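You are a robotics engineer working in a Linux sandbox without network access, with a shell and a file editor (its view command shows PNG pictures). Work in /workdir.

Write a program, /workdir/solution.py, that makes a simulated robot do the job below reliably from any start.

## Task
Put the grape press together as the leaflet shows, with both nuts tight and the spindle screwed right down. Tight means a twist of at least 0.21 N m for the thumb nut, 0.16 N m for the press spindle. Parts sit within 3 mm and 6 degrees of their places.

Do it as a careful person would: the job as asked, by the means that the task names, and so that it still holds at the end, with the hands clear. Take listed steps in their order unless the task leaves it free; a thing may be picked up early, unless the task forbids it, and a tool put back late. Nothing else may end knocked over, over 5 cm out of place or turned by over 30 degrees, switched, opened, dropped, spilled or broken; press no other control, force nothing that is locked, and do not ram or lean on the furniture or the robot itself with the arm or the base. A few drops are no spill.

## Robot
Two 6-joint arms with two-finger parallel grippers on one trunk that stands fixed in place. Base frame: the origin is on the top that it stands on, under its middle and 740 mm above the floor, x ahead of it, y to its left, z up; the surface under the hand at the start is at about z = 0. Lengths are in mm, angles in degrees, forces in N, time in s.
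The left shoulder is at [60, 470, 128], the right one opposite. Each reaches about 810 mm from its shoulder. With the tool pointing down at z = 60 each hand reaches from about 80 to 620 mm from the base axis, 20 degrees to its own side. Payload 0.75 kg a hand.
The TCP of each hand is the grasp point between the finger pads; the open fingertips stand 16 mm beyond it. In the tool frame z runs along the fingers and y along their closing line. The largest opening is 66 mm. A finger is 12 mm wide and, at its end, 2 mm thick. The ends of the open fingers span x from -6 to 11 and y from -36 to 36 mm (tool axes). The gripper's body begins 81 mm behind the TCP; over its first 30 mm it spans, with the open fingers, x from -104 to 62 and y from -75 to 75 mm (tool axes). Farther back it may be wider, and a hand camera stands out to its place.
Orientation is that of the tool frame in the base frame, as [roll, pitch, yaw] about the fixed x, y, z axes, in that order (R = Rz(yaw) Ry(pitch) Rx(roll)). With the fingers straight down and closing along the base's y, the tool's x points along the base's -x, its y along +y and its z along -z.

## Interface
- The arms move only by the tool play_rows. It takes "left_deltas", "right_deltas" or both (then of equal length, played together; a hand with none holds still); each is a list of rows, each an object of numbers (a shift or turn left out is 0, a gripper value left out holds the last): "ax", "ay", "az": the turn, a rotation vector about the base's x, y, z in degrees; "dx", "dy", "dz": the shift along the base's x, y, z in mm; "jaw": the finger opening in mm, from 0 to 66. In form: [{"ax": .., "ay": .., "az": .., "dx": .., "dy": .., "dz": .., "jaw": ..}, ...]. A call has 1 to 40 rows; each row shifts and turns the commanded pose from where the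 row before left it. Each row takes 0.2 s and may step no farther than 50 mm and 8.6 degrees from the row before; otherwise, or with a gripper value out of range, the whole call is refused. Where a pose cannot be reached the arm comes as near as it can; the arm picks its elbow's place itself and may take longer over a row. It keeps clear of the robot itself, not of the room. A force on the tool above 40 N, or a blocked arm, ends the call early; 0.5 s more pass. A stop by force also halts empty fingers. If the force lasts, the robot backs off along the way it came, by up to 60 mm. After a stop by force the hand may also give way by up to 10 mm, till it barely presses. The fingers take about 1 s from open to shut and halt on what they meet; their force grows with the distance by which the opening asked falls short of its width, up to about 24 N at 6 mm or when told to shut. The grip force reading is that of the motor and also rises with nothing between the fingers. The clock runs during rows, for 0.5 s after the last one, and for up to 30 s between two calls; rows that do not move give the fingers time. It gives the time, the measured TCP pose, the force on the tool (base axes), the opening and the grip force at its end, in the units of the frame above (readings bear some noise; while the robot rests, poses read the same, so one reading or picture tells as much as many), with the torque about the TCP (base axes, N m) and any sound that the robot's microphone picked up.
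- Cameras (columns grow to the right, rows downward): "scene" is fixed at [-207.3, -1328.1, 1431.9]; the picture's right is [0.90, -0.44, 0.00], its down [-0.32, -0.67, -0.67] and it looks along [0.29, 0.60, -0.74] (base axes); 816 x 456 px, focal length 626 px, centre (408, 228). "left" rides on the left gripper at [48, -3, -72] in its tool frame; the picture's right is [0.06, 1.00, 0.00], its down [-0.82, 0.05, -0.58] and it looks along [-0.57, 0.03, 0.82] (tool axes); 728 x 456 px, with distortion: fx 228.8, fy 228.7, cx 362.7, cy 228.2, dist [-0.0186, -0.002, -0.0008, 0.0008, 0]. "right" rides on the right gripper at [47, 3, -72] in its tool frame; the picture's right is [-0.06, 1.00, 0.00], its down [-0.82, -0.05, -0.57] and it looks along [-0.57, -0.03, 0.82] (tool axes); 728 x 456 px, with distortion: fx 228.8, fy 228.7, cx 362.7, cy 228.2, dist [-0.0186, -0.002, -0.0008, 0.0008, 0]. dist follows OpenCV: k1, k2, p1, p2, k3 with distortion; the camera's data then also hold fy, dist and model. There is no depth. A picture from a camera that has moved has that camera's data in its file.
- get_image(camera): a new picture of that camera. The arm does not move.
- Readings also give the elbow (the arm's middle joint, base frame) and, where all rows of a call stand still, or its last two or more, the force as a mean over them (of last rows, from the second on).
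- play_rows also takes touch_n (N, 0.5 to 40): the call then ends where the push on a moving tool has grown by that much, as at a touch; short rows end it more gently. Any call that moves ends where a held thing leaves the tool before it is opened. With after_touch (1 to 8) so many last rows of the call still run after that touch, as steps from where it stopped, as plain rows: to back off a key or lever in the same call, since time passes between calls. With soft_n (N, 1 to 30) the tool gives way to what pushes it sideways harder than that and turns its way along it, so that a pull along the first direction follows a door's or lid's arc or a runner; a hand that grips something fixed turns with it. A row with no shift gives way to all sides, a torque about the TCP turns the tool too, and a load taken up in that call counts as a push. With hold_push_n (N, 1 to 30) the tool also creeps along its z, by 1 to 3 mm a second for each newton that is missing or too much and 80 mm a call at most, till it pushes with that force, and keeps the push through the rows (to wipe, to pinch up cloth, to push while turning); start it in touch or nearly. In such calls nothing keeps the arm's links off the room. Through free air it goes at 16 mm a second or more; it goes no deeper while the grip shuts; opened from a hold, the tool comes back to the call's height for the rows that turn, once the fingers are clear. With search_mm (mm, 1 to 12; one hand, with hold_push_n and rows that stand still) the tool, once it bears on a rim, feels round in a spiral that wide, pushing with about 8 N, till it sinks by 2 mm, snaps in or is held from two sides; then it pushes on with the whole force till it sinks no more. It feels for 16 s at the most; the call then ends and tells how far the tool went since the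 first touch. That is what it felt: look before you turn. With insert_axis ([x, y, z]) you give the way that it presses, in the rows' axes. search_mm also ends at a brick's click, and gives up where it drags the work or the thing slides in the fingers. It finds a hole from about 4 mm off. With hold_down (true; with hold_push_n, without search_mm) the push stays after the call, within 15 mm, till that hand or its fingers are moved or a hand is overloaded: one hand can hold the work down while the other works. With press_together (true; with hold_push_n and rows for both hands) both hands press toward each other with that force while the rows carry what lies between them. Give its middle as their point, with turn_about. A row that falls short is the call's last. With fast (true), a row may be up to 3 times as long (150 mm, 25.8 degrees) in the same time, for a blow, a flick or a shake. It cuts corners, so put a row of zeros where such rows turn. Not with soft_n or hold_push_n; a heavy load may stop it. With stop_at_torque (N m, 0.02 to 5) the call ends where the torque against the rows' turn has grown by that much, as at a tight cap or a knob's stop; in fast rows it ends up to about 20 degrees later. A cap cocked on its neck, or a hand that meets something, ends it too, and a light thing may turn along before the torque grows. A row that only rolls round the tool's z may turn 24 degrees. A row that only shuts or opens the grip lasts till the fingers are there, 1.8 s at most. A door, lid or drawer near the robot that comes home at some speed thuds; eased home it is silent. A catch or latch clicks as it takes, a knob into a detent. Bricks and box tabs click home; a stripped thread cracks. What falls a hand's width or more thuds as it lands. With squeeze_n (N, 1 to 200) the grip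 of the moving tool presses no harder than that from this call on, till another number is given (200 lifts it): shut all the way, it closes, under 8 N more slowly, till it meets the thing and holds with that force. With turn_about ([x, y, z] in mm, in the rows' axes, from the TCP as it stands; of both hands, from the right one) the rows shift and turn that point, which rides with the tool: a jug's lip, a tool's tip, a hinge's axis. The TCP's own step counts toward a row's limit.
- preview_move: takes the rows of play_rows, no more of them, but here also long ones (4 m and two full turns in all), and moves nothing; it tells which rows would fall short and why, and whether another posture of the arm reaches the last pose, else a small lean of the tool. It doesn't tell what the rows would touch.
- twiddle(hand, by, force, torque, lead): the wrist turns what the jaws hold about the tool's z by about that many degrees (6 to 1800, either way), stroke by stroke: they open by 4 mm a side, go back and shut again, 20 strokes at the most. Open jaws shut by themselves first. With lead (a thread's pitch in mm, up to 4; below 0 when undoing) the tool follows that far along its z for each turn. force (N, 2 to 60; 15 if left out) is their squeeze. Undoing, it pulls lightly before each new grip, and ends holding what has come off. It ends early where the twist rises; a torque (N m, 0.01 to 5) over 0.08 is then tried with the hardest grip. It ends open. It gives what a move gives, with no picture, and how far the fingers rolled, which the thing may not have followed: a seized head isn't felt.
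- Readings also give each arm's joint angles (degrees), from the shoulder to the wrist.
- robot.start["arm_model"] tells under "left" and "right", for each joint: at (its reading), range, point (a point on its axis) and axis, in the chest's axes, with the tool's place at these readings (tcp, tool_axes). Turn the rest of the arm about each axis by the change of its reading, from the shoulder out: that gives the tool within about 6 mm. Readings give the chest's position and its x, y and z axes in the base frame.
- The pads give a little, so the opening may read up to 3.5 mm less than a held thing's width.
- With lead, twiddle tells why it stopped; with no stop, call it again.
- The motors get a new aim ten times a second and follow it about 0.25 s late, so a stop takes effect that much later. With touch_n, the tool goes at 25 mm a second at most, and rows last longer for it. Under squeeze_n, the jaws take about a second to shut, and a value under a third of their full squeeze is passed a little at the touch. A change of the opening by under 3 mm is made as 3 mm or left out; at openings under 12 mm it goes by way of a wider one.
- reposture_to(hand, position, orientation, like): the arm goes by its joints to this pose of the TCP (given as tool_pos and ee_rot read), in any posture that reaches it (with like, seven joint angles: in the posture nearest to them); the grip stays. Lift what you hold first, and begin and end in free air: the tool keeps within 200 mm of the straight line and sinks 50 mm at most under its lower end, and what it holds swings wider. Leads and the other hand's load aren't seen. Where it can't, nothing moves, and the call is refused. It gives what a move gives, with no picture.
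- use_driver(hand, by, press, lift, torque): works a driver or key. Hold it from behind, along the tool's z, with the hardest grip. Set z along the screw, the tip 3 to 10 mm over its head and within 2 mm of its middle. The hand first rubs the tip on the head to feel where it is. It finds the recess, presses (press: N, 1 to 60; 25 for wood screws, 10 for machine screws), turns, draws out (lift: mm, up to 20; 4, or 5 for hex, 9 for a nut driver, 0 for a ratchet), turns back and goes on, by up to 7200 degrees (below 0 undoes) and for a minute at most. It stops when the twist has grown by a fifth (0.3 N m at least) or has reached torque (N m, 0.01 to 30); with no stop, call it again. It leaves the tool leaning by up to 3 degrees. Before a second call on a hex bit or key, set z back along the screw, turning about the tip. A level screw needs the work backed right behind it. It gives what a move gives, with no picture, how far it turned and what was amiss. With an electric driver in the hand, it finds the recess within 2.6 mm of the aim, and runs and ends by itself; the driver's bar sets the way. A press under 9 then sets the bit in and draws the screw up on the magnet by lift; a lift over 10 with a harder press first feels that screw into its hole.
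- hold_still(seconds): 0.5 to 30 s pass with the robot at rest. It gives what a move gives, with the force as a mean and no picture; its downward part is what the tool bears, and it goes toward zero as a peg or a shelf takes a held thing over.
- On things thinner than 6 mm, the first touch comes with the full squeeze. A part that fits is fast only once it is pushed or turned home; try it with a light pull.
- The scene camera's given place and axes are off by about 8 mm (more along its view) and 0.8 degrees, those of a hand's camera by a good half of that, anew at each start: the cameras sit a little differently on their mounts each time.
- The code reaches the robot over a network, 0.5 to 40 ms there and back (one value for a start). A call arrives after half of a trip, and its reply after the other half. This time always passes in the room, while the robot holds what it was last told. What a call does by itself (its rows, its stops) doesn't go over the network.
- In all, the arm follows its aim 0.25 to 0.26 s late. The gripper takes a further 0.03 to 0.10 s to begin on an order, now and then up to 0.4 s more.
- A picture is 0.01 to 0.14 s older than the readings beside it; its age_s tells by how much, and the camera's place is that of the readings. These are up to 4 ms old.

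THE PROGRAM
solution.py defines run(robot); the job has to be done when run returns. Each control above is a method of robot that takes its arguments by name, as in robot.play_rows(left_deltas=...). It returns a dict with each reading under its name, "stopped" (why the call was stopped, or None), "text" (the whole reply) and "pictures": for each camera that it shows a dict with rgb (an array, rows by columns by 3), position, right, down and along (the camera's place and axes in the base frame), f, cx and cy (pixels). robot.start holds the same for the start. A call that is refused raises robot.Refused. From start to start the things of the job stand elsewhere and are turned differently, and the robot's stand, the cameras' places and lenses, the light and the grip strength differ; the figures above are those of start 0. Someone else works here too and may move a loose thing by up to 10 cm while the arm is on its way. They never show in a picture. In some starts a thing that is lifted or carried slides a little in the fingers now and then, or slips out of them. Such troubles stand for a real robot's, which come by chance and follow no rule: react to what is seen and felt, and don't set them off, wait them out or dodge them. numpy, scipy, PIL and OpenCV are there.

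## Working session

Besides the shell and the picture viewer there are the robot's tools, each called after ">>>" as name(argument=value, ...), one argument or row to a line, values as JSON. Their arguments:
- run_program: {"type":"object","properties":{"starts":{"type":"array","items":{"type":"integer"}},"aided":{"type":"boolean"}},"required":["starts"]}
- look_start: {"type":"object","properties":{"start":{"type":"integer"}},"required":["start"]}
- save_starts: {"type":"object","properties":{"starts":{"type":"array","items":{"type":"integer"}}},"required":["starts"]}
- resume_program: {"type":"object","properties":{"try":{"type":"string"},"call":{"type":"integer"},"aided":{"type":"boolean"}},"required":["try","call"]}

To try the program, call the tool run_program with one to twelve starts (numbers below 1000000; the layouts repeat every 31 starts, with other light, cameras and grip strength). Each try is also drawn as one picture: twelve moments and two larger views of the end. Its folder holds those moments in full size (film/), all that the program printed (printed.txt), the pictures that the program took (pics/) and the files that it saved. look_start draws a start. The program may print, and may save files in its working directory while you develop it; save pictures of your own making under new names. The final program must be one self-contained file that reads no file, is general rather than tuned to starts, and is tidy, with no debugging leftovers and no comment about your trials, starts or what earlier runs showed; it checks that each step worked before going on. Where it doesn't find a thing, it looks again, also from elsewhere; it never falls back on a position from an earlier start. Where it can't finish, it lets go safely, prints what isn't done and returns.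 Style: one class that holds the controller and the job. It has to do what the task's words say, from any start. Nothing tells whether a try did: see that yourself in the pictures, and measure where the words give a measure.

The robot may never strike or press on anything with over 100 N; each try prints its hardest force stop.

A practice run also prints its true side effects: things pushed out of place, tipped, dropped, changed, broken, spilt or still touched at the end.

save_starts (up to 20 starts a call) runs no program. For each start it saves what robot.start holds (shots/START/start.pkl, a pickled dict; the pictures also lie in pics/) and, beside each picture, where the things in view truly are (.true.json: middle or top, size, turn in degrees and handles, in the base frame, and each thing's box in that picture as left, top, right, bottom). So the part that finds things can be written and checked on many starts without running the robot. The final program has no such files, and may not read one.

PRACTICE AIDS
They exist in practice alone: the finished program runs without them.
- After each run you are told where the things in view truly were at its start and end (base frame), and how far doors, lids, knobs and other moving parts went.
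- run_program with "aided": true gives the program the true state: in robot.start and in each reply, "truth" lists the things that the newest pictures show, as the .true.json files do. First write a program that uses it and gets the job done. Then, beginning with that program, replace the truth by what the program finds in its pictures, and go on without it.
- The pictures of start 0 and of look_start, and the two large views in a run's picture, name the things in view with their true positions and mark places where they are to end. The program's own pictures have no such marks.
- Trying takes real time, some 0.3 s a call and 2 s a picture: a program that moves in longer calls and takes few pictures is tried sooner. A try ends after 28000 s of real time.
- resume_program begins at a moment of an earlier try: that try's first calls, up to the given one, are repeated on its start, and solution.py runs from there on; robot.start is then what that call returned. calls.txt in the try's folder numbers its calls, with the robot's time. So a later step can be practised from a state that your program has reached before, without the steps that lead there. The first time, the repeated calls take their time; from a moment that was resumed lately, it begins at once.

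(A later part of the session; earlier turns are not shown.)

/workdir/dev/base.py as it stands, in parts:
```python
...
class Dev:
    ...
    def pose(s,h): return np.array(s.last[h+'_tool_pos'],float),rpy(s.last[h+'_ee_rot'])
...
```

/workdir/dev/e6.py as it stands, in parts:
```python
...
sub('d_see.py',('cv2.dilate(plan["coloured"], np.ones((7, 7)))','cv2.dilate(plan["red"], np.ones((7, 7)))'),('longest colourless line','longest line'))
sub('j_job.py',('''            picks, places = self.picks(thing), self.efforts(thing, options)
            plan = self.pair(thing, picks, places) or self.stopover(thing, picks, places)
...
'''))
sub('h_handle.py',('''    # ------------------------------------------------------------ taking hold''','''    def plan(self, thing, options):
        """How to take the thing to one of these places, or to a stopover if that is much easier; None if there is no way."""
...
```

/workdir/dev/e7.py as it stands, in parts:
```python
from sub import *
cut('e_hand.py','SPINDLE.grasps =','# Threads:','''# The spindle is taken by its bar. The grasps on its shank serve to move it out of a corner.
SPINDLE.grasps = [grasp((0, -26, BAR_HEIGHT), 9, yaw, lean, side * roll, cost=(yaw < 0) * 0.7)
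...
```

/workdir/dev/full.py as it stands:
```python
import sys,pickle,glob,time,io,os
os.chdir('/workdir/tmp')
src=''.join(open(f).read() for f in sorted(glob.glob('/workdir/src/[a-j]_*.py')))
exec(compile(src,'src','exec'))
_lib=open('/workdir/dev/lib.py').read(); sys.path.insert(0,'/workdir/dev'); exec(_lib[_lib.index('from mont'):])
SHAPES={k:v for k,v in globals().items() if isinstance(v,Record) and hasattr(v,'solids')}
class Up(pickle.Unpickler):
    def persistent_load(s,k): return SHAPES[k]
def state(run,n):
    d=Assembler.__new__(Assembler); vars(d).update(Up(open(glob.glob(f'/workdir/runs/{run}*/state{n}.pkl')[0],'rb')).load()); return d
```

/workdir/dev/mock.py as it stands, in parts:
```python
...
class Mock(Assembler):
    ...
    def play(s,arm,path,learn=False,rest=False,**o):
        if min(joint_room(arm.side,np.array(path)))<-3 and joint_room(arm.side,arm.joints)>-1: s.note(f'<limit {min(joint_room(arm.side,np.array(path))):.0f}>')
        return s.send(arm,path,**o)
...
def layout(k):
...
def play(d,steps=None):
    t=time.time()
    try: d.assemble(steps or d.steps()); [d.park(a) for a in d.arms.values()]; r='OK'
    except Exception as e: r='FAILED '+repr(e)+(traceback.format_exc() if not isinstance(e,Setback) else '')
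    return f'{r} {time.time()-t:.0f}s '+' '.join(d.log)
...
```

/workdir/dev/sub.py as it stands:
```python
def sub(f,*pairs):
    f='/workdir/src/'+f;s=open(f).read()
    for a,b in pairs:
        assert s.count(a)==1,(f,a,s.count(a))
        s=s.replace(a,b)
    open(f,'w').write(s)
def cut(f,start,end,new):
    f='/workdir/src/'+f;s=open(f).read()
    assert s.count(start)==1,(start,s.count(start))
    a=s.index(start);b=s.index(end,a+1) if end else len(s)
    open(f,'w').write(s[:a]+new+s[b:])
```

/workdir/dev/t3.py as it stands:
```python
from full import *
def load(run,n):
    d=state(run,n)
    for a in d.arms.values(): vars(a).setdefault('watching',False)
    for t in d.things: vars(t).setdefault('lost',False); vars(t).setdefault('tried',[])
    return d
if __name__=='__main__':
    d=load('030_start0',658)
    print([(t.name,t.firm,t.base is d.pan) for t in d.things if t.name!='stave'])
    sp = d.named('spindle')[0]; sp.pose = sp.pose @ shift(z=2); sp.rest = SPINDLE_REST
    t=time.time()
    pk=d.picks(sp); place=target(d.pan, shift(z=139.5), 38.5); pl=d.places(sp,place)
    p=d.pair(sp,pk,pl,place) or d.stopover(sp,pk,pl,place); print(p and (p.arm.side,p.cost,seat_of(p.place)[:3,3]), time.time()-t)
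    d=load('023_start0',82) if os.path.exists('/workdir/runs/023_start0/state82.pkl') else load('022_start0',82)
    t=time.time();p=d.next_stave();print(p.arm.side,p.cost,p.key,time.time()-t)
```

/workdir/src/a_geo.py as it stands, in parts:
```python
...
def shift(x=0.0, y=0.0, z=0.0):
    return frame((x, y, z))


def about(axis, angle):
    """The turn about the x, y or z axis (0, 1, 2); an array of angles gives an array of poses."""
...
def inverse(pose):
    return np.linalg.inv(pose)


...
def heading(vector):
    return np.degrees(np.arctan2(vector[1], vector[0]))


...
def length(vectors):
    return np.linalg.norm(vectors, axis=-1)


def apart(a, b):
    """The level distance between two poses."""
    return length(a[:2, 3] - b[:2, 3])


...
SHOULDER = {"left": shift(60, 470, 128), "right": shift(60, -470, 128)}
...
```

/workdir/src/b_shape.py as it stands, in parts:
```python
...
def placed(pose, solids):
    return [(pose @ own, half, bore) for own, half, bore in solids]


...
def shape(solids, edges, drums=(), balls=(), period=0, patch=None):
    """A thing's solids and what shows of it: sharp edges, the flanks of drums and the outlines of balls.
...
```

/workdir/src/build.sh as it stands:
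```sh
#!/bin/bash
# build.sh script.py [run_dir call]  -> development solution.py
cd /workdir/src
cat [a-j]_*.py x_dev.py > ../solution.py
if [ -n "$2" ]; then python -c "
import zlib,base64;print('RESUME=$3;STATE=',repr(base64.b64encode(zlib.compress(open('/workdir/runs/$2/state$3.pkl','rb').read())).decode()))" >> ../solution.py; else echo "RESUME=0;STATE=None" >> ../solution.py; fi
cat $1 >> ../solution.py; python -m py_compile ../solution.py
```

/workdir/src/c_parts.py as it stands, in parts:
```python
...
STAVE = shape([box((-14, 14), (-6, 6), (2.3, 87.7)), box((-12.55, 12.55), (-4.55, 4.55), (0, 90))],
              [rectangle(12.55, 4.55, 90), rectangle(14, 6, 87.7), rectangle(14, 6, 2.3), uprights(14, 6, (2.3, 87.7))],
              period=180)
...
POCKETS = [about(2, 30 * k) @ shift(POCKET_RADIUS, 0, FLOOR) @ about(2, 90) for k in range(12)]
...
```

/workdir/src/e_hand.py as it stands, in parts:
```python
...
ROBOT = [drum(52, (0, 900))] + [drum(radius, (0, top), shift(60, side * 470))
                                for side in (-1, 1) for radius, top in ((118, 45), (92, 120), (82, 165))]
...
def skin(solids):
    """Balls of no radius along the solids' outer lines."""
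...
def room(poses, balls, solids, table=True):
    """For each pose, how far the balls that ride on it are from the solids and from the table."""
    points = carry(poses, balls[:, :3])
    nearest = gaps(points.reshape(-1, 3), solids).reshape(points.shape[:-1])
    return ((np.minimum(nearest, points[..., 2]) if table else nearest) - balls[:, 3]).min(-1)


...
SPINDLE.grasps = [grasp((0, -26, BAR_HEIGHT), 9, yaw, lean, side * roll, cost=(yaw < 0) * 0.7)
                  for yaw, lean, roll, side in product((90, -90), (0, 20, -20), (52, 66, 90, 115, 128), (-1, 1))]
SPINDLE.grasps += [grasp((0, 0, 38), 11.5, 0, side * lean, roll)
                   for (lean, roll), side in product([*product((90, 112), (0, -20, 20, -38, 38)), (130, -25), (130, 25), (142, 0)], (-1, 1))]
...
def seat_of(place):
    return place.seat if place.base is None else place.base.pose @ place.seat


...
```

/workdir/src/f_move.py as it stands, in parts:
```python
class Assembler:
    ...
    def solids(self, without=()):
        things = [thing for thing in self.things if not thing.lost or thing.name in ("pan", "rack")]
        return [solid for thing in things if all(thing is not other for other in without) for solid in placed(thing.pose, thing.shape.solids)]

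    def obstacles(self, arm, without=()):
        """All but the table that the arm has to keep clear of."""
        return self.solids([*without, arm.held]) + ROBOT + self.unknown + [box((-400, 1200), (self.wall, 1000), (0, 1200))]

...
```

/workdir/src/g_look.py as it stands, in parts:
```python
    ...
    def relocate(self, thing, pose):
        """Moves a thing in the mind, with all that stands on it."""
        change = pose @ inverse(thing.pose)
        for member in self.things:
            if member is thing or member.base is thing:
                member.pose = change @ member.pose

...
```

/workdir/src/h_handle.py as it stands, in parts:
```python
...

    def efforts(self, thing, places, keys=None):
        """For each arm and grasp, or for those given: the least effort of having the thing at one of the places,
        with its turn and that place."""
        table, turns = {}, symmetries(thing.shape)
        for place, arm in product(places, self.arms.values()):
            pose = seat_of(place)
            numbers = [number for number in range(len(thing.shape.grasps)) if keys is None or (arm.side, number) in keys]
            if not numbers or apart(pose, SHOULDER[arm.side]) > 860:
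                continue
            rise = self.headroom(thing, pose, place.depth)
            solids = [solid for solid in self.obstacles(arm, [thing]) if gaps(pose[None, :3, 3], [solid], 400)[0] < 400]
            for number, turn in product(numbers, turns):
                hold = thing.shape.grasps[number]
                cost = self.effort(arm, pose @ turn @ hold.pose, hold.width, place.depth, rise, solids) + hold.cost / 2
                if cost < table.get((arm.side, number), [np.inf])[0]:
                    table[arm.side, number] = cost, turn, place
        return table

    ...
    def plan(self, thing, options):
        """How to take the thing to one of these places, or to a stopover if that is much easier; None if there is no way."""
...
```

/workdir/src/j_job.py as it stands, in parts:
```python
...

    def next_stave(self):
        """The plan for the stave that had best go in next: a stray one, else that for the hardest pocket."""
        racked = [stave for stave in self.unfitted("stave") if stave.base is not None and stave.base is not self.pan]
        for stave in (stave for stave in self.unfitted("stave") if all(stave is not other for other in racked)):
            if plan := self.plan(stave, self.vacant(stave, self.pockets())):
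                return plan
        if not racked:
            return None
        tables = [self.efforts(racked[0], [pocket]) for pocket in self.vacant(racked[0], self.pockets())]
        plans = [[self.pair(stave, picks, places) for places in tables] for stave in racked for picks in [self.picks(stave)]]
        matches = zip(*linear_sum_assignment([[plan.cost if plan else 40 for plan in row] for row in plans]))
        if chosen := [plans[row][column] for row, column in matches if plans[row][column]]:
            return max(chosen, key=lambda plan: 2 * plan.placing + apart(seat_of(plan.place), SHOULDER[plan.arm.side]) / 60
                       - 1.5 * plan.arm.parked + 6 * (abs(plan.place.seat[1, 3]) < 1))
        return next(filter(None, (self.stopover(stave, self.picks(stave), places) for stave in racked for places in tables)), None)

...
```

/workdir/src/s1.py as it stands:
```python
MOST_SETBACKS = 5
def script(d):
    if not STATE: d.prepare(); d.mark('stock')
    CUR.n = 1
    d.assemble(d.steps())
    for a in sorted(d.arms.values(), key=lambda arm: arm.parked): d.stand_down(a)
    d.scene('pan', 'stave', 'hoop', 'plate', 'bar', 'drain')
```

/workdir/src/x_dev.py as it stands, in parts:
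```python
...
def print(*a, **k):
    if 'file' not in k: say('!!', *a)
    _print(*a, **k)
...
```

```bash
cd /workdir/dev; python - <<'E'
from sub import *
sub('h_handle.py',
('def efforts(self, thing, places, keys=None):','def efforts(self, thing, places, keys=None, crowd=()):'),
('with its turn and that place."""','with its turn and that place. The crowd are solids that are only thought to be there."""'),
('for solid in self.obstacles(arm, [thing]) if gaps','for solid in [*self.obstacles(arm, [thing]), *crowd] if gaps'))
sub('j_job.py',
('''    def next_stave(self):''','''    def urgency(self, plan):
        """How much sooner than others a pocket should be filled: it may be hard now, or get so once the others are full."""
        crowd = [solid for seat in POCKETS if seat is not plan.place.seat for solid in placed(self.pan.pose @ seat, STAVE.solids)]
        later = min((cost for cost, *_ in self.efforts(plan.thing, [plan.place], crowd=crowd).values()), default=20)
        return (2 * max(plan.placing, later) + 6 * (abs(plan.place.seat[1, 3]) < 1)
                + apart(seat_of(plan.place), SHOULDER[plan.arm.side]) / 60 - 1.5 * plan.arm.parked)

    def next_stave(self):'''),
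('''key=lambda plan: 2 * plan.placing + apart(seat_of(plan.place), SHOULDER[plan.arm.side]) / 60
                       - 1.5 * plan.arm.parked + 6 * (abs(plan.place.seat[1, 3]) < 1))''','key=self.urgency)'))
E
export OMP_NUM_THREADS=1; python mock.py 7;  python - <<'E'
import json,glob
import numpy as np
for k in range(16):
    T={}
    for f in glob.glob(f'/workdir/shots/{k}/pics/*.true.json'):
        for t in json.load(open(f))['things']:
            if 'stave' not in t['name']: T[t['name'],round(t['centre'][0]/8),round(t['centre'][1]/8)]=t
    p=[t for t in T.values() if 'pan' in t['name']][0]
    print(k,'pan',*map(int,p['centre'][:2]),int(p['yaw']),'|',' | '.join(f"{t['name'].split()[-1][:6]} {t['centre'][0]-p['centre'][0]:.0f} {t['centre'][1]-p['centre'][1]:.0f}" for t in sorted(T.values(),key=lambda t:t['name']) if t is not p))
E
```

```text
7 OK 47s dra.r17/1:0 sta.r28/20:3 sta.r12/36:6 sta.r28/10:2 sta.r12/30:6 sta.r12/20:4 sta.r12/0:2 sta.r12/10:3 sta.r12/0:1 sta.r12/20:2 sta.r12/10:2 sta.r12/0:1 sta.r12/0:1 hoo.l19/30:6 pre.r34/0:0 bea.l28/21:15> bea.r32/20:4 thu.l30/24:3 Sl20 thu.l30/0:3> thu.r30/0:1 Sr0 spi.r9/0:3 Sr8
0 pan 370 -117 -95 | hoop 88 245 | board 108 -267 | plate 58 -515
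1 pan 374 -125 82 | hoop 84 258 | board 51 -293 | plate 84 -489
2 pan 287 41 -175 | hoop 164 279 | board 112 -207 | plate 205 -402
3 pan 308 81 179 | hoop 55 232 | board 102 -206 | plate 66 -466
4 pan 389 -6 -11 | hoop 75 249 | board 160 -226 | plate 160 -411
5 pan 401 101 175 | hoop 59 293 | board 95 -270 | plate 65 -434
6 pan 289 -63 12 | hoop 120 251 | board 170 -222 | plate 227 -436
7 pan 433 -109 87 | hoop 43 252 | board 63 -232 | plate 5 -441
8 pan 434 -126 88 | hoop 52 377 | board 32 -267 | plate 1 -483
9 pan 299 -145 -179 | hoop 297 366 | board 177 -234 | plate 109 -404
10 pan 374 39 -90 | hoop 51 251 | board 61 -225 | plate 31 -425
11 pan 332 87 172 | hoop 156 235 | board 134 -252 | plate 316 -346
12 pan 340 -76 -5 | hoop 80 271 | board 24 -284 | plate 180 -436
13 pan 347 -37 -91 | hoop 174 309 | board 122 -225 | plate 209 -394
14 pan 322 -4 -168 | hoop 275 420 | board 237 -252 | plate 243 -454
15 pan 264 -122 -10 | hoop 200 267 | board 248 -225 | plate 212 -478
```

```bash
cd /workdir/dev; python - <<'E'
from sub import *
sub('e_hand.py',
('''(52, 66, 90, 115, 128), (-1, 1))]''','''(52, 66, 90, 115, 128), (-1, 1))
                  if lean <= 0 or roll <= 90]'''))
E
cat > rmock.py <<'E'
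"""rmock.py seed... : randomised layouts"""
from mock import *
def rlayout(seed):
    R=np.random.default_rng(seed)
    while True:
        k=int(R.choice([0,1,2,3,4,5,6,7,11,12,13,14])); d=layout(k)
        to=np.array([R.uniform(264,436),R.uniform(-145,101)]); by=to-d.pan.pose[:2,3]
        if length(by)>130: continue
        for t in [t for t in d.things if t.base is None]: d.relocate(t,shift(*by)@t.pose)
        for t in [t for t in d.things if t.base is None and t.name!='leaflet']:
            for _ in range(30):
                old=t.pose; c=(old@inverse(t.rest))[:2,3]
                yaw=R.integers(4)*90+R.uniform(-13,13)-heading(old[:,0]) if t is d.pan else R.uniform(-180,180)
                d.relocate(t,shift(*c+(0 if t is d.pan else R.normal(size=2)*15))@about(2,yaw)@shift(*-c)@old)
                mem=[m for m in d.things if m is t or m.base is t]
                if room(t.pose,skin(t.shape.solids),d.solids(mem)+ROBOT,table=False)>18: break
                d.relocate(t,old)
        loose=[t for t in d.things if t.base is None and t.name!='leaflet']
        if all(room(t.pose,skin(t.shape.solids),ROBOT,table=False)>3 and (t.pose@inverse(t.rest))[0,3]>5 and min(apart(t.pose,S) for S in SHOULDER.values())<600 for t in loose):
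            d.wall=max(590,d.pan.pose[1,3]+675); d.k=k; return d
if __name__=='__main__':
    for s in map(int,sys.argv[1:]):
        d=rlayout(s); head=f'{s} k{d.k} pan {d.pan.pose[:2,3]} {heading(d.pan.pose[:,0]):.0f}'; print(head,play(d),flush=True)
E
export OMP_NUM_THREADS=1; (nohup nice -n 19 python rmock.py $(seq 1 40) > ../tmp/rm1.txt 2>&1 &); cd ../src; ./build.sh s1.py
```

```text
(no output)
```

>>> run_program(
  starts=[12,7],
  aided=true,
)

```text
start 12: the program ran to its end; ended at 1674 s after 1031 calls; force stops 0; side effects: none; picture: runs/041_start12/film.png
truly, at the start (base frame, mm): grape press pan middle [340.0, -76.0, 94.0], turned -5.0 degrees; drain board middle [364.0, -360.0, 17.0], turned 109.0 degrees; oak stave middle [174.0, 215.0, 51.0], turned -93.0 degrees; oak stave middle [172.0, 169.0, 51.0], turned -93.0 degrees; oak stave middle [170.0, 123.0, 51.0], turned -93.0 degrees; oak stave middle [228.0, 213.0, 51.0], turned -93.0 degrees; oak stave middle [226.0, 167.0, 51.0], turned -93.0 degrees; oak stave middle [224.0, 121.0, 51.0], turned -93.0 degrees; oak stave middle [161.0, -269.0, 51.0], turned -79.0 degrees; oak stave middle [169.0, -315.0, 51.0], turned -79.0 degrees; oak stave middle [178.0, -360.0, 51.0], turned -79.0 degrees; oak stave middle [214.0, -259.0, 51.0], turned -79.0 degrees; oak stave middle [223.0, -305.0, 51.0], turned -79.0 degrees; oak stave middle [231.0, -350.0, 51.0], turned -79.0 degrees; basket hoop middle [420.0, 195.0, 9.0], turned -102.0 degrees; pressing plate middle [520.0, -512.0, 43.0], turned 85.0 degrees
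truly, at the end (base frame, mm): grape press pan middle [340.0, -76.0, 94.0], turned -4.0 degrees; oak stave middle [381.0, -8.0, 69.0], turned -34.0 degrees; oak stave middle [271.0, -60.0, 69.0], turned -94.0 degrees; oak stave middle [403.0, -36.0, 69.0], turned -65.0 degrees; oak stave middle [346.0, 5.0, 69.0], turned -4.0 degrees; oak stave middle [311.0, -2.0, 69.0], turned 26.0 degrees; oak stave middle [283.0, -27.0, 69.0], turned -124.0 degrees; oak stave middle [370.0, -128.0, 69.0], turned -154.0 degrees; oak stave middle [301.0, -123.0, 69.0], turned 146.0 degrees; oak stave middle [277.0, -96.0, 69.0], turned 116.0 degrees; oak stave middle [398.0, -105.0, 69.0], turned -125.0 degrees; oak stave middle [411.0, -71.0, 69.0], turned -94.0 degrees; basket hoop middle [340.0, -66.0, 109.0], turned -48.0 degrees; pressing plate middle [341.0, -64.0, 83.0], turned 149.0 degrees; press crossbar middle [341.0, -66.0, 164.0], turned 165.0 degrees; thumb nut middle [319.0, 126.0, 7.0], turned 22.0 degrees
Setback: the beam does not go in.
Setback: the pan is not where it was.
Setback: the pan was not seen again.
Setback: the pan was not seen again.
Setback: the pan was not seen again.
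Setback: the pan was not seen again.
Setback: the pan was not seen again.
FAILED 1031 RuntimeError('the pan was not seen again')

start 7: the program ran to its end; ended at 2060 s after 1069 calls; force stops 0; side effects: none; picture: runs/041_start7/film.png
truly, at the start (base frame, mm): grape press pan middle [433.0, -109.0, 94.0], turned 87.0 degrees; drain board middle [496.0, -341.0, 17.0], turned 27.0 degrees; oak stave middle [189.0, 117.0, 51.0], turned -73.0 degrees; oak stave middle [203.0, 73.0, 51.0], turned -73.0 degrees; oak stave middle [217.0, 29.0, 51.0], turned -73.0 degrees; oak stave middle [241.0, 133.0, 51.0], turned -73.0 degrees; oak stave middle [254.0, 89.0, 51.0], turned -73.0 degrees; oak stave middle [268.0, 45.0, 51.0], turned -73.0 degrees; oak stave middle [245.0, -338.0, 51.0], turned -61.0 degrees; oak stave middle [267.0, -378.0, 51.0], turned -61.0 degrees; oak stave middle [289.0, -419.0, 51.0], turned -61.0 degrees; oak stave middle [293.0, -312.0, 51.0], turned -61.0 degrees; oak stave middle [315.0, -352.0, 51.0], turned -61.0 degrees; oak stave middle [337.0, -393.0, 51.0], turned -61.0 degrees; basket hoop middle [476.0, 143.0, 9.0], turned -176.0 degrees; pressing plate middle [438.0, -550.0, 43.0], turned 70.0 degrees
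truly, at the end (base frame, mm): grape press pan middle [433.0, -111.0, 94.0], turned 86.0 degrees; oak stave middle [492.0, -115.0, 69.0], turned -95.0 degrees; oak stave middle [383.0, -168.0, 69.0], turned 145.0 degrees; oak stave middle [428.0, -40.0, 69.0], turned -4.0 degrees; oak stave middle [364.0, -71.0, 69.0], turned -124.0 degrees; oak stave middle [392.0, -47.0, 69.0], turned -154.0 degrees; oak stave middle [453.0, -173.0, 69.0], turned -154.0 degrees; oak stave middle [353.0, -104.0, 69.0], turned 85.0 degrees; oak stave middle [359.0, -140.0, 69.0], turned 116.0 degrees; oak stave middle [416.0, -180.0, 69.0], turned 176.0 degrees; oak stave middle [480.0, -149.0, 69.0], turned 56.0 degrees; basket hoop middle [422.0, -110.0, 109.0], turned 139.0 degrees; pressing plate middle [423.0, -108.0, 83.0], turned 124.0 degrees; press crossbar middle [421.0, -111.0, 164.0], turned -94.0 degrees; thumb nut middle [414.0, -225.0, 175.0], turned 145.0 degrees; thumb nut middle [431.0, 5.0, 175.0], turned 99.0 degrees
Setback: the fingers did not get round the thumb nut.
Setback: the fingers did not get round the spindle.
```

```bash
cd /workdir/dev; python sm.py 041_start12 041_start7; cut -c1-60 ../tmp/rm1.txt
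```

```text
# 041_start12
  79 + 79 stock  t=194 cpu=81 
 105 + 26 drain  t=222 cpu=83  [drain r w17 t2 c0.1] L5 9.2 0.2
 129 + 24 stave  t=257 cpu=91  [stave r w28 t10 c3.3] L2 14.2 3.8 0.2
 158 + 29 stave  t=296 cpu=98  [stave l w12 t30 c5.9] L3 5.9 -0.9
 192 + 34 stave  t=335 cpu=104  [stave l w12 t20 c2.9] L4 L2 6.1 -0.0
 233 + 41 stave  t=381 cpu=110  [stave l w12 t10 c1.6] L7 14.1 14.1 L5 4.1 -0.5
 272 + 39 stave  t=424 cpu=117  [stave l w12 t10 c1.9] L5 15.2 14.9 L2 6.7 0.3
 313 + 41 stave  t=469 cpu=122  [stave l w12 t0 c1.1] L8 L8 7.8 0.5
 342 + 29 stave  t=506 cpu=126  [stave l w12 t0 c1.4] L4 9.4 -0.6
 395 + 53 stave  t=575 cpu=135  [stave r w12 t10 c1.0] L6 L0 16.5 16.4 L5 L1 16.1 16.0 L6 7.2 0.3
 424 + 29 stave  t=611 cpu=139  [stave r w12 t10 c1.1] L5 7.9 1.6 1.1
 452 + 28 stave  t=650 cpu=144  [stave r w12 t10 c1.8] L4 6.0 0.6
 485 + 33 stave  t=688 cpu=148  [stave r w12 t0 c0.7] L7 9.0 0.7
 516 + 31 stave  t=730 cpu=154  [stave r w12 t0 c0.9] blind L3 8.0 2.3 2.1
 541 + 25 hoop   t=764 cpu=157  [hoop l w19 t1 c3.1] L2 9.2 5.8 1.5
 580 + 39 pressing t=836 cpu=176  [press r w34 t0 c0.1] blind L9 73.8 65.1 0.9
 848 +268 beam   t=1222 cpu=316  [beam l w28 t31 c11.1] L1 39.1 39.0 L8 38.4 38.3 L1 39.2 39.1 L7 38.6 38.6 L11 38.4 38.4 L6 L4 L0 38.6 38.8 L7 L3 38.5 38.4 L6 38.4 38.3 L3 L2 L7 39.1 38.2 L2 37.6 37.6 L2 L11 37.7 37.8 L5 37.2 37.0 L1 38.8 38.7 L8 L2 L2 38.6 38.5 !!the beam does not go in. 1.1 [beam l w28 t30 c11.1] blind L1 38.2 38.0 L9 38.2 38.2 L1 26.8 20.7 20.5 L2 33.7 29.5 20.6 0.5
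 915 + 67 thumb  t=1322 cpu=348  [thumb l w30 t24 c5.9] L1 12.6 11.5 L3 L4 11.7 11.7 L6 12.1 12.2 blind L7 11.3 11.2 L1 3.6 -0.6
 965 + 50 thumb  t=1502 cpu=356  stance right 0 g175.9 g175.7 g175. g173. g171.4 g170.2 stop g168.5 tw0.32 tw0.36 tw0.46
1031 + 66 end    t=1674 cpu=448  [thumb l w30 t42 c6.1] blind blind !!the pan is not where it was. 1.2 !!the pan was not seen again. !!the pan was not seen again. !!the pan was not seen again. !!the pan was not seen again. !!the pan was not seen again. !!FAILED 1031 RuntimeError('the pan was not seen again')
# 041_start7
  79 + 79 stock  t=188 cpu=78 
 106 + 27 drain  t=220 cpu=80  [drain r w17 t1 c0.0] L4 7.7 0.3
 131 + 25 stave  t=255 cpu=87  [stave r w28 t20 c3.4] L4 6.2 -0.6
 169 + 38 stave  t=303 cpu=93  [stave l w12 t30 c6.5] L12 8.6 -0.7
 195 + 26 stave  t=342 cpu=99  [stave r w28 t10 c2.3] L3 6.4 -0.4
 232 + 37 stave  t=388 cpu=104  [stave r w12 t42 c5.0] L5 L1 5.1 -1.1
 264 + 32 stave  t=429 cpu=109  [stave r w12 t20 c4.2] L5 5.0 -1.4
 296 + 32 stave  t=469 cpu=114  [stave r w12 t0 c1.8] L3 15.8 15.9 L1 2.9 -0.4
 341 + 45 stave  t=520 cpu=121  [stave r w12 t10 c1.8] L6 15.8 15.9 L9 4.7 1.3
 370 + 29 stave  t=558 cpu=125  [stave r w12 t0 c1.1] L3 6.6 0.4
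 396 + 26 stave  t=590 cpu=129  [stave r w12 t20 c2.5] L4 7.6 0.3
 425 + 29 stave  t=628 cpu=133  [stave r w12 t10 c3.4] L5 8.6 0.9
 482 + 57 stave  t=701 cpu=140  [stave r w12 t0 c0.9] L11 L8 17.2 17.2 L1 18.0 17.9 L3 7.5 1.2
 505 + 23 stave  t=736 cpu=142  [stave r w12 t0 c1.0] L3 8.5 0.4
 533 + 28 hoop   t=794 cpu=156  [hoop l w19 t30 c5.7] blind L1 0.9 0.4
 565 + 32 pressing t=862 cpu=175  [press r w34 t0 c0.0] blind L2 72.3 2.2 0.9
 615 + 50 beam   t=944 cpu=182  [beam l w32 t37 c9.4] 0.3 [beam r w32 t10 c3.9] L4 37.1 37.6 L1 25.9 -0.9
 651 + 36 thumb  t=1018 cpu=206  [thumb l w30 t30 c2.7] blind L5 7.3 4.6 1.5 -0.1
 803 +152 thumb  t=1386 cpu=217  stance left 20 g176.2 g176.4 g175.3 g173.5 g172.7 g170.9 g169.9 g168.6 stop g168.8 tw-0.03 tw0.07 tw0.20 tw0.29 tw0.34 tw0.39
 843 + 40 thumb  t=1440 cpu=226  [thumb l w30 t0 c4.0] 0.3 [thumb r w30 t0 c1.4] L1 1.9 -3.8
 928 + 85 thumb  t=1679 cpu=241  stance right 0 g175.3 g176.4 g175.6 g174.2 g172.5 g171. g169.3 stop g167.3 !!the fingers did not get round the thumb nut. stance right 0 g167.3 g169.1 stop g171.2 tw0.08 tw0.24 tw0.28 tw0.34 tw0.43
 961 + 33 spindle t=1762 cpu=275  [spind r w9 t178 c3.4] blind L3 32.0 -1.5
1062 +101 spindle t=2050 cpu=294  stance right 8 g138.6 g138.2 g136.3 g133.8 g131.3 stop g129.1 !!the fingers did not get round the spindle. stance right 6 g129.4 g128.5 tw-0.31 g129.3 tw0.27 tw0.34
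1069 +  7 end    t=2060 cpu=294 
1 k13 pan [406. -44.] 91 OK 54s dra.r17/2:0 sta.r28/20:4 sta
```

View /workdir/runs/041_start7/film.png

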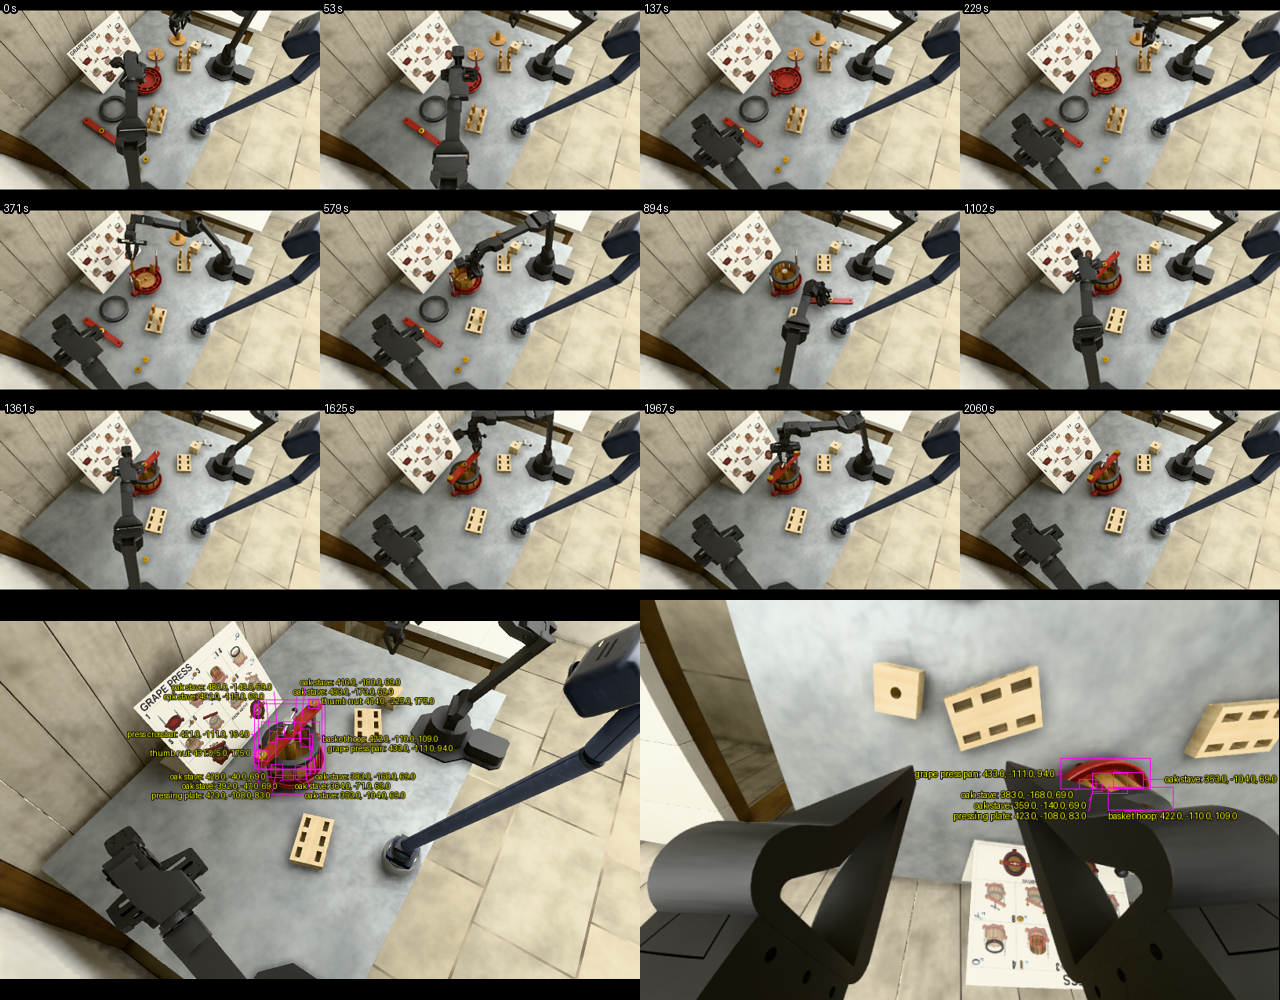

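View /workdir/runs/041_start12/film.png

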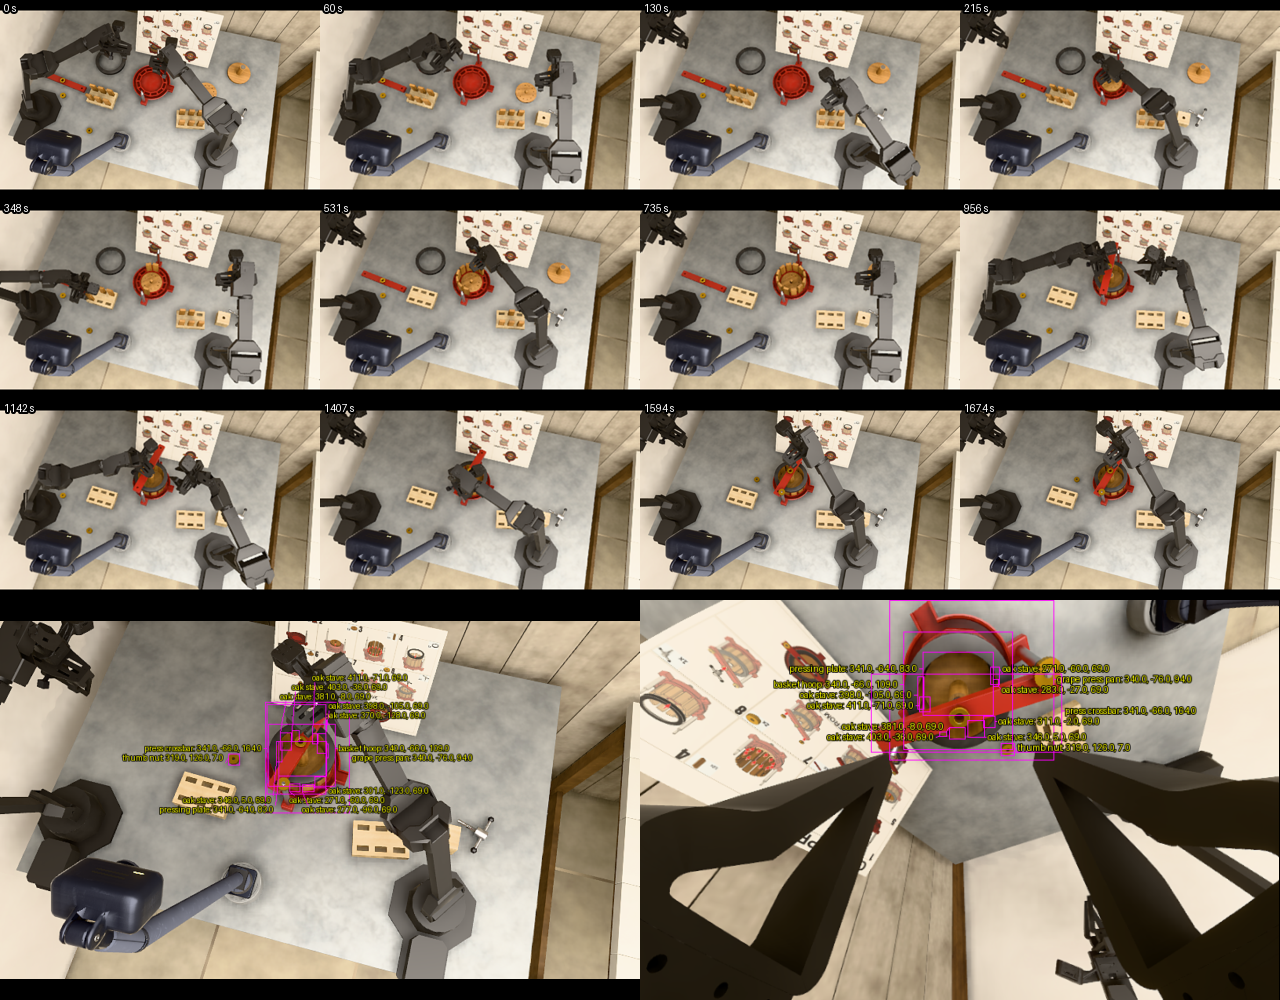

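```bash
cd /workdir/dev; cat lg; cat sh.py; cat ../tmp/rm1.txt | cut -c1-400; ps aux | grep -c rmock; awk '/== pressing/,0' ../runs/041_start12/log.txt | grep -v "^    fit" | cut -c1-230 | head -50
```

```text
#!/bin/bash
# lg run [from-regex] : condensed log
f=$(ls -d /workdir/runs/$1* | head -1)/log.txt
sed -n "/${2:-.}/,\$p" $f | grep -v "^    fit\|'oak stave'\|grape press pan\|^  File\|^    [ ~^a-z]*(.*)$\|~~" | sed "s/lead \[.*//; s/'name': //; s/'centre': //; s/'foot_top_z': //; s/\.0\([],]\)/\1/g" | cut -c1-${3:-170}
"""sh.py run scale x0 y0 x1 y1 n... : pictures with fits"""
from lib import *
R=Run(sys.argv[1]);sc=int(sys.argv[2]);x0,y0,x1,y1=map(int,sys.argv[3:7]);ims=[]
for n in sys.argv[7:]:
    if n[0]=='s': ims.append(cv2.resize(cv2.imread(f'{R.dir}/scene{n[1:]}.png')[90:90+(y1-y0)//2,300:300+(x1-x0)//2],None,fx=2*sc,fy=2*sc,interpolation=cv2.INTER_CUBIC))
    elif n[0]=='r': ims.append(cv2.resize(cv2.imread(f'{R.dir}/v{n[1:]}.png')[y0:y1,x0:x1],None,fx=sc,fy=sc,interpolation=cv2.INTER_CUBIC))
    else: ims.append(R.show(int(n),sc)[y0*sc:y1*sc,x0*sc:x1*sc])
c=min(len(ims),max(1,1900//((x1-x0)*sc)))
mont(ims,c,'/workdir/tmp/a.png',1,sys.argv[7:])
1 k13 pan [406. -44.] 91 OK 54s dra.r17/2:0 sta.r28/20:4 sta.r28/10:4 sta.l12/36:5 sta.l12/10:5 sta.r28/10:4 sta.r12/20:4 sta.r12/0:2 sta.l12/20:2 sta.l12/10:2 sta.l12/1:3 sta.l12/10:2 sta.r12/10:2 hoo.l19/1:4 pre.r34/10:1 bea.l32/29:5 thu.l30/10:2 Sl6 thu.l30/1:3> thu.r30/0:2 Sr0 spi.r9/23:2 Sr14
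2
== pressing plate call 580 t=836 cpu=176
580 pick beam left at [229.5 406.9  -2.6] w 28 tilt 31 cost 11.1 to [336.3 -62.9 149.2]
591   gap 26.6
593   sight True grip change [-0.7  0.3 -1.2 -0.   0.4 -0.1] on base [ -2.6  -2.5 208.8   1.3   0.4   1. ] tilt 1.1
      truth {'name': 'grape press pan', 'centre': [340.0, -76.0, 94.0], 'yaw': -5.0, 'tilt': 0, 'foot_top_z': [0.0, 188.0]}
595   sight True grip change [-0.7  0.3 -1.2 -0.   0.4 -0.1] on base [ -0.6  -0.8 190.3   0.6   0.7   0.2] tilt 0.9
      truth {'name': 'grape press pan', 'centre': [340.0, -76.0, 94.0], 'yaw': -5.0, 'tilt': 0, 'foot_top_z': [0.0, 188.0]}
596   line_up 1 calls; miss [-0.1  0.4 -0.9] ang [-0.2  0.4  0.3] lead [-0.   0.1  0.2 -0.1 -0.4  0.1 -0.  -0.2  0.4 -0.1  0.  -0.1]
597   height 39.1 of 38.0 off [ 1.2 -1.5] F [-4.5, 8.8, 0.4] gap 25.6
598   height 39.0 of 38.0 off [ 1.3 -1.9] F [3.1, -7.3, 17.8] gap 25.6
600   sight True grip change [-0.6  0.3 -0.5 -0.4 -0.7  1.3] on base [  0.7   0.2 188.6  -0.7  -1.4  -1.1] tilt 1.7
      truth {'name': 'grape press pan', 'centre': [340.0, -76.0, 94.0], 'yaw': -5.0, 'tilt': 0, 'foot_top_z': [0.0, 188.0]}
608   line_up 8 calls; miss [ 0.3  0.7 -1.2] ang [-0.6 -0.6  0.3] lead [ 0.   0.1 -0.7 -0.  -0.2 -0.   0.1  0.3 -0.2 -0.  -0.1 -0. ]
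609   height 38.4 of 38.0 off [1.6 0.8] F [-3.8, 7.5, -0.1] gap 25.6
610   height 38.3 of 38.0 off [ 2.1 -0.6] F [-2.3, 2.8, 6.5] gap 25.6
614   sight True grip change [ 0.1  0.4 -1.7  0.5 -1.2 -0.6] on base [  0.3   1.5 198.7  -1.8   0.6   1.5] tilt 2.2
      truth {'name': 'grape press pan', 'centre': [340.0, -76.0, 94.0], 'yaw': -5.0, 'tilt': 0, 'foot_top_z': [0.0, 188.0]}
615   line_up 1 calls; miss [ 0.1 -0.4  0.9] ang [-1.9  0.1  0.2] lead [ 0.   0.1 -0.7 -0.  -0.2 -0.   0.1  0.3 -0.2 -0.  -0.1 -0. ]
616   height 39.2 of 38.0 off [ 0.1 -0.6] F [-4.7, 9.4, 3.7] gap 25.6
617   height 39.1 of 38.0 off [ 0.6 -1.4] F [-2.7, 7.3, 6.6] gap 25.6
620   sight True grip change [-0.3  0.2 -1.1  0.8 -0.8  0.3] on base [ -2.1  -1.2 189.3  -0.2   0.2  -0.6] tilt 0.7
      truth {'name': 'grape press pan', 'centre': [340.0, -76.0, 94.0], 'yaw': -5.0, 'tilt': 0, 'foot_top_z': [0.0, 188.0]}
627   line_up 7 calls; miss [ 0.4 -0.4  1.2] ang [-0.7  0.1 -0.8] lead [-0.  -0.  -0.2 -0.  -0.1 -0.   0.   0.1 -0.  -0.  -0.  -0. ]
628   height 38.6 of 38.0 off [ 1.9 -2.5] F [-7.5, 15.5, -3.7] gap 25.6
629   height 38.6 of 38.0 off [ 2.  -3.4] F [2.3, -1.9, 8.7] gap 25.6
632   sight True grip change [-0.7  0.  -0.5  0.2 -1.2  0.6] on base [  0.1  -0.8 193.4  -0.8  -0.9  -0.7] tilt 1.2
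      truth {'name': 'grape press pan', 'centre': [340.0, -76.0, 94.0], 'yaw': -5.0, 'tilt': 0, 'foot_top_z': [0.0, 188.0]}
643   line_up 11 calls; miss [-0.7  0.2 -1.1] ang [-0.5 -0.2  0.2] lead [ 0.1 -0.3 -0.  -0.  -0.   0.   0.2 -0.   0.1 -0.   0.1 -0. ]
644   height 38.4 of 38.0 off [ 1.8 -2.2] F [-7.4, 12.7, -2.9] gap 25.6
645   height 38.4 of 38.0 off [ 2.1 -2.7] F [-1.9, 3.4, 5.5] gap 25.6
648   sight True grip change [-0.8  0.1 -0.9  0.5  0.3  0.8] on base [  1.1  -0.9 192.2   1.    1.1  -0.2] tilt 1.5
      truth {'name': 'grape press pan', 'centre': [340.0, -76.0, 94.0], 'yaw': -5.0, 'tilt': 0, 'foot_top_z': [0.0, 188.0]}
654   line_up 6 calls; miss [ 0.4  0.4 -0.3] ang [-0.9 -0.   0.1] lead [-0.1 -0.2 -0.2 -0.  -0.2  0.   0.1 -0.   0.  -0.   0.1 -0. ]
656   sight True grip change [-0.5  0.4 -0.6  0.4 -2.1  0.7] on base [  1.7   1.2 196.   -3.   -1.2   0.3] tilt 3.4
      truth {'name': 'grape press pan', 'centre': [340.0, -76.0, 94.0], 'yaw': -5.0, 'tilt': 0, 'foot_top_z': [0.0, 188.0]}
660   line_up 4 calls; miss [ 0.1 -0.3  0.6] ang [-0.7  0.1  0. ] lead [-0.  -0.2 -0.6 -0.  -0.1  0.   0.1  0.   0.  -0.   0.2 -0. ]
662   sight True grip change [-0.7  0.1 -0.4 -0.  -1.8  0.7] on base [ -0.2   1.1 194.5  -0.3  -0.1   0.1] tilt 0.5
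      truth {'name': 'grape press pan', 'centre': [340.0, -76.0, 94.0], 'yaw': -5.0, 'tilt': 0, 'foot_top_z': [0.0, 188.0]}
662   line_up 0 calls; miss [-0.1 -0.3  0.5] ang [-0.3 -0.   0.1] lead [-0.  -0.2 -0.6 -0.  -0.1  0.   0.1  0.   0.  -0.   0.2 -0. ]
663   height 38.6 of 38.0 off [ 1.4 -0.1] F [-6.3, 11.3, -4.5] gap 25.6
664   height 38.8 of 38.0 off [ 2.2 -1.5] F [-2.3, 1.0, 5.8] gap 25.6
667   sight True grip change [-1.1 -0.  -0.4  1.4 -0.2 -0.4] on base [ -2.5   2.5 195.9   0.2   2.1   0.4] tilt 2.5
      truth {'name': 'grape press pan', 'centre': [340.0, -76.0, 94.0], 'yaw': -5.0, 'tilt': 0, 'foot_top_z': [0.0, 188.0]}
674   line_up 7 calls; miss [ 0.4  0.5 -0.7] ang [-0.7 -0.4  0.2] lead [-0.  -0.1 -0.2 -0.  -0.1  0.   0.1  0.   0.   0.   0.1 -0. ]
676   sight True grip change [-1.1 -0.  -0.4  1.4 -0.2 -0.4] on base [  1.1   1.  196.5  -0.6  -0.2   0.3] tilt 0.9
      truth {'name': 'grape press pan', 'centre': [340.0, -76.0, 94.0], 'yaw': -5.0, 'tilt': 0, 'foot_top_z': [0.0, 188.0]}
679   line_up 3 calls; miss [ 0.1 -0.1  0.3] ang [-1.  -0.1  0.3] lead [ 0.  -0.1 -0.1 -0.  -0.1  0.   0.   0.  -0.   0.   0.1 -0. ]
680   height 38.5 of 38.0 off [ 2.1 -2.2] F [-1.4, 3.0, 3.6] gap 25.6
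681   height 38.4 of 38.0 off [ 2.2 -2.8] F [-8.3, 15.2, -0.9] gap 25.6
684   sight True grip change [-0.1  0.  -1.5  0.1  0.2  1.7] on base [  0.8   0.4 196.4   0.4  -2.2  -0.6] tilt 1.6
```

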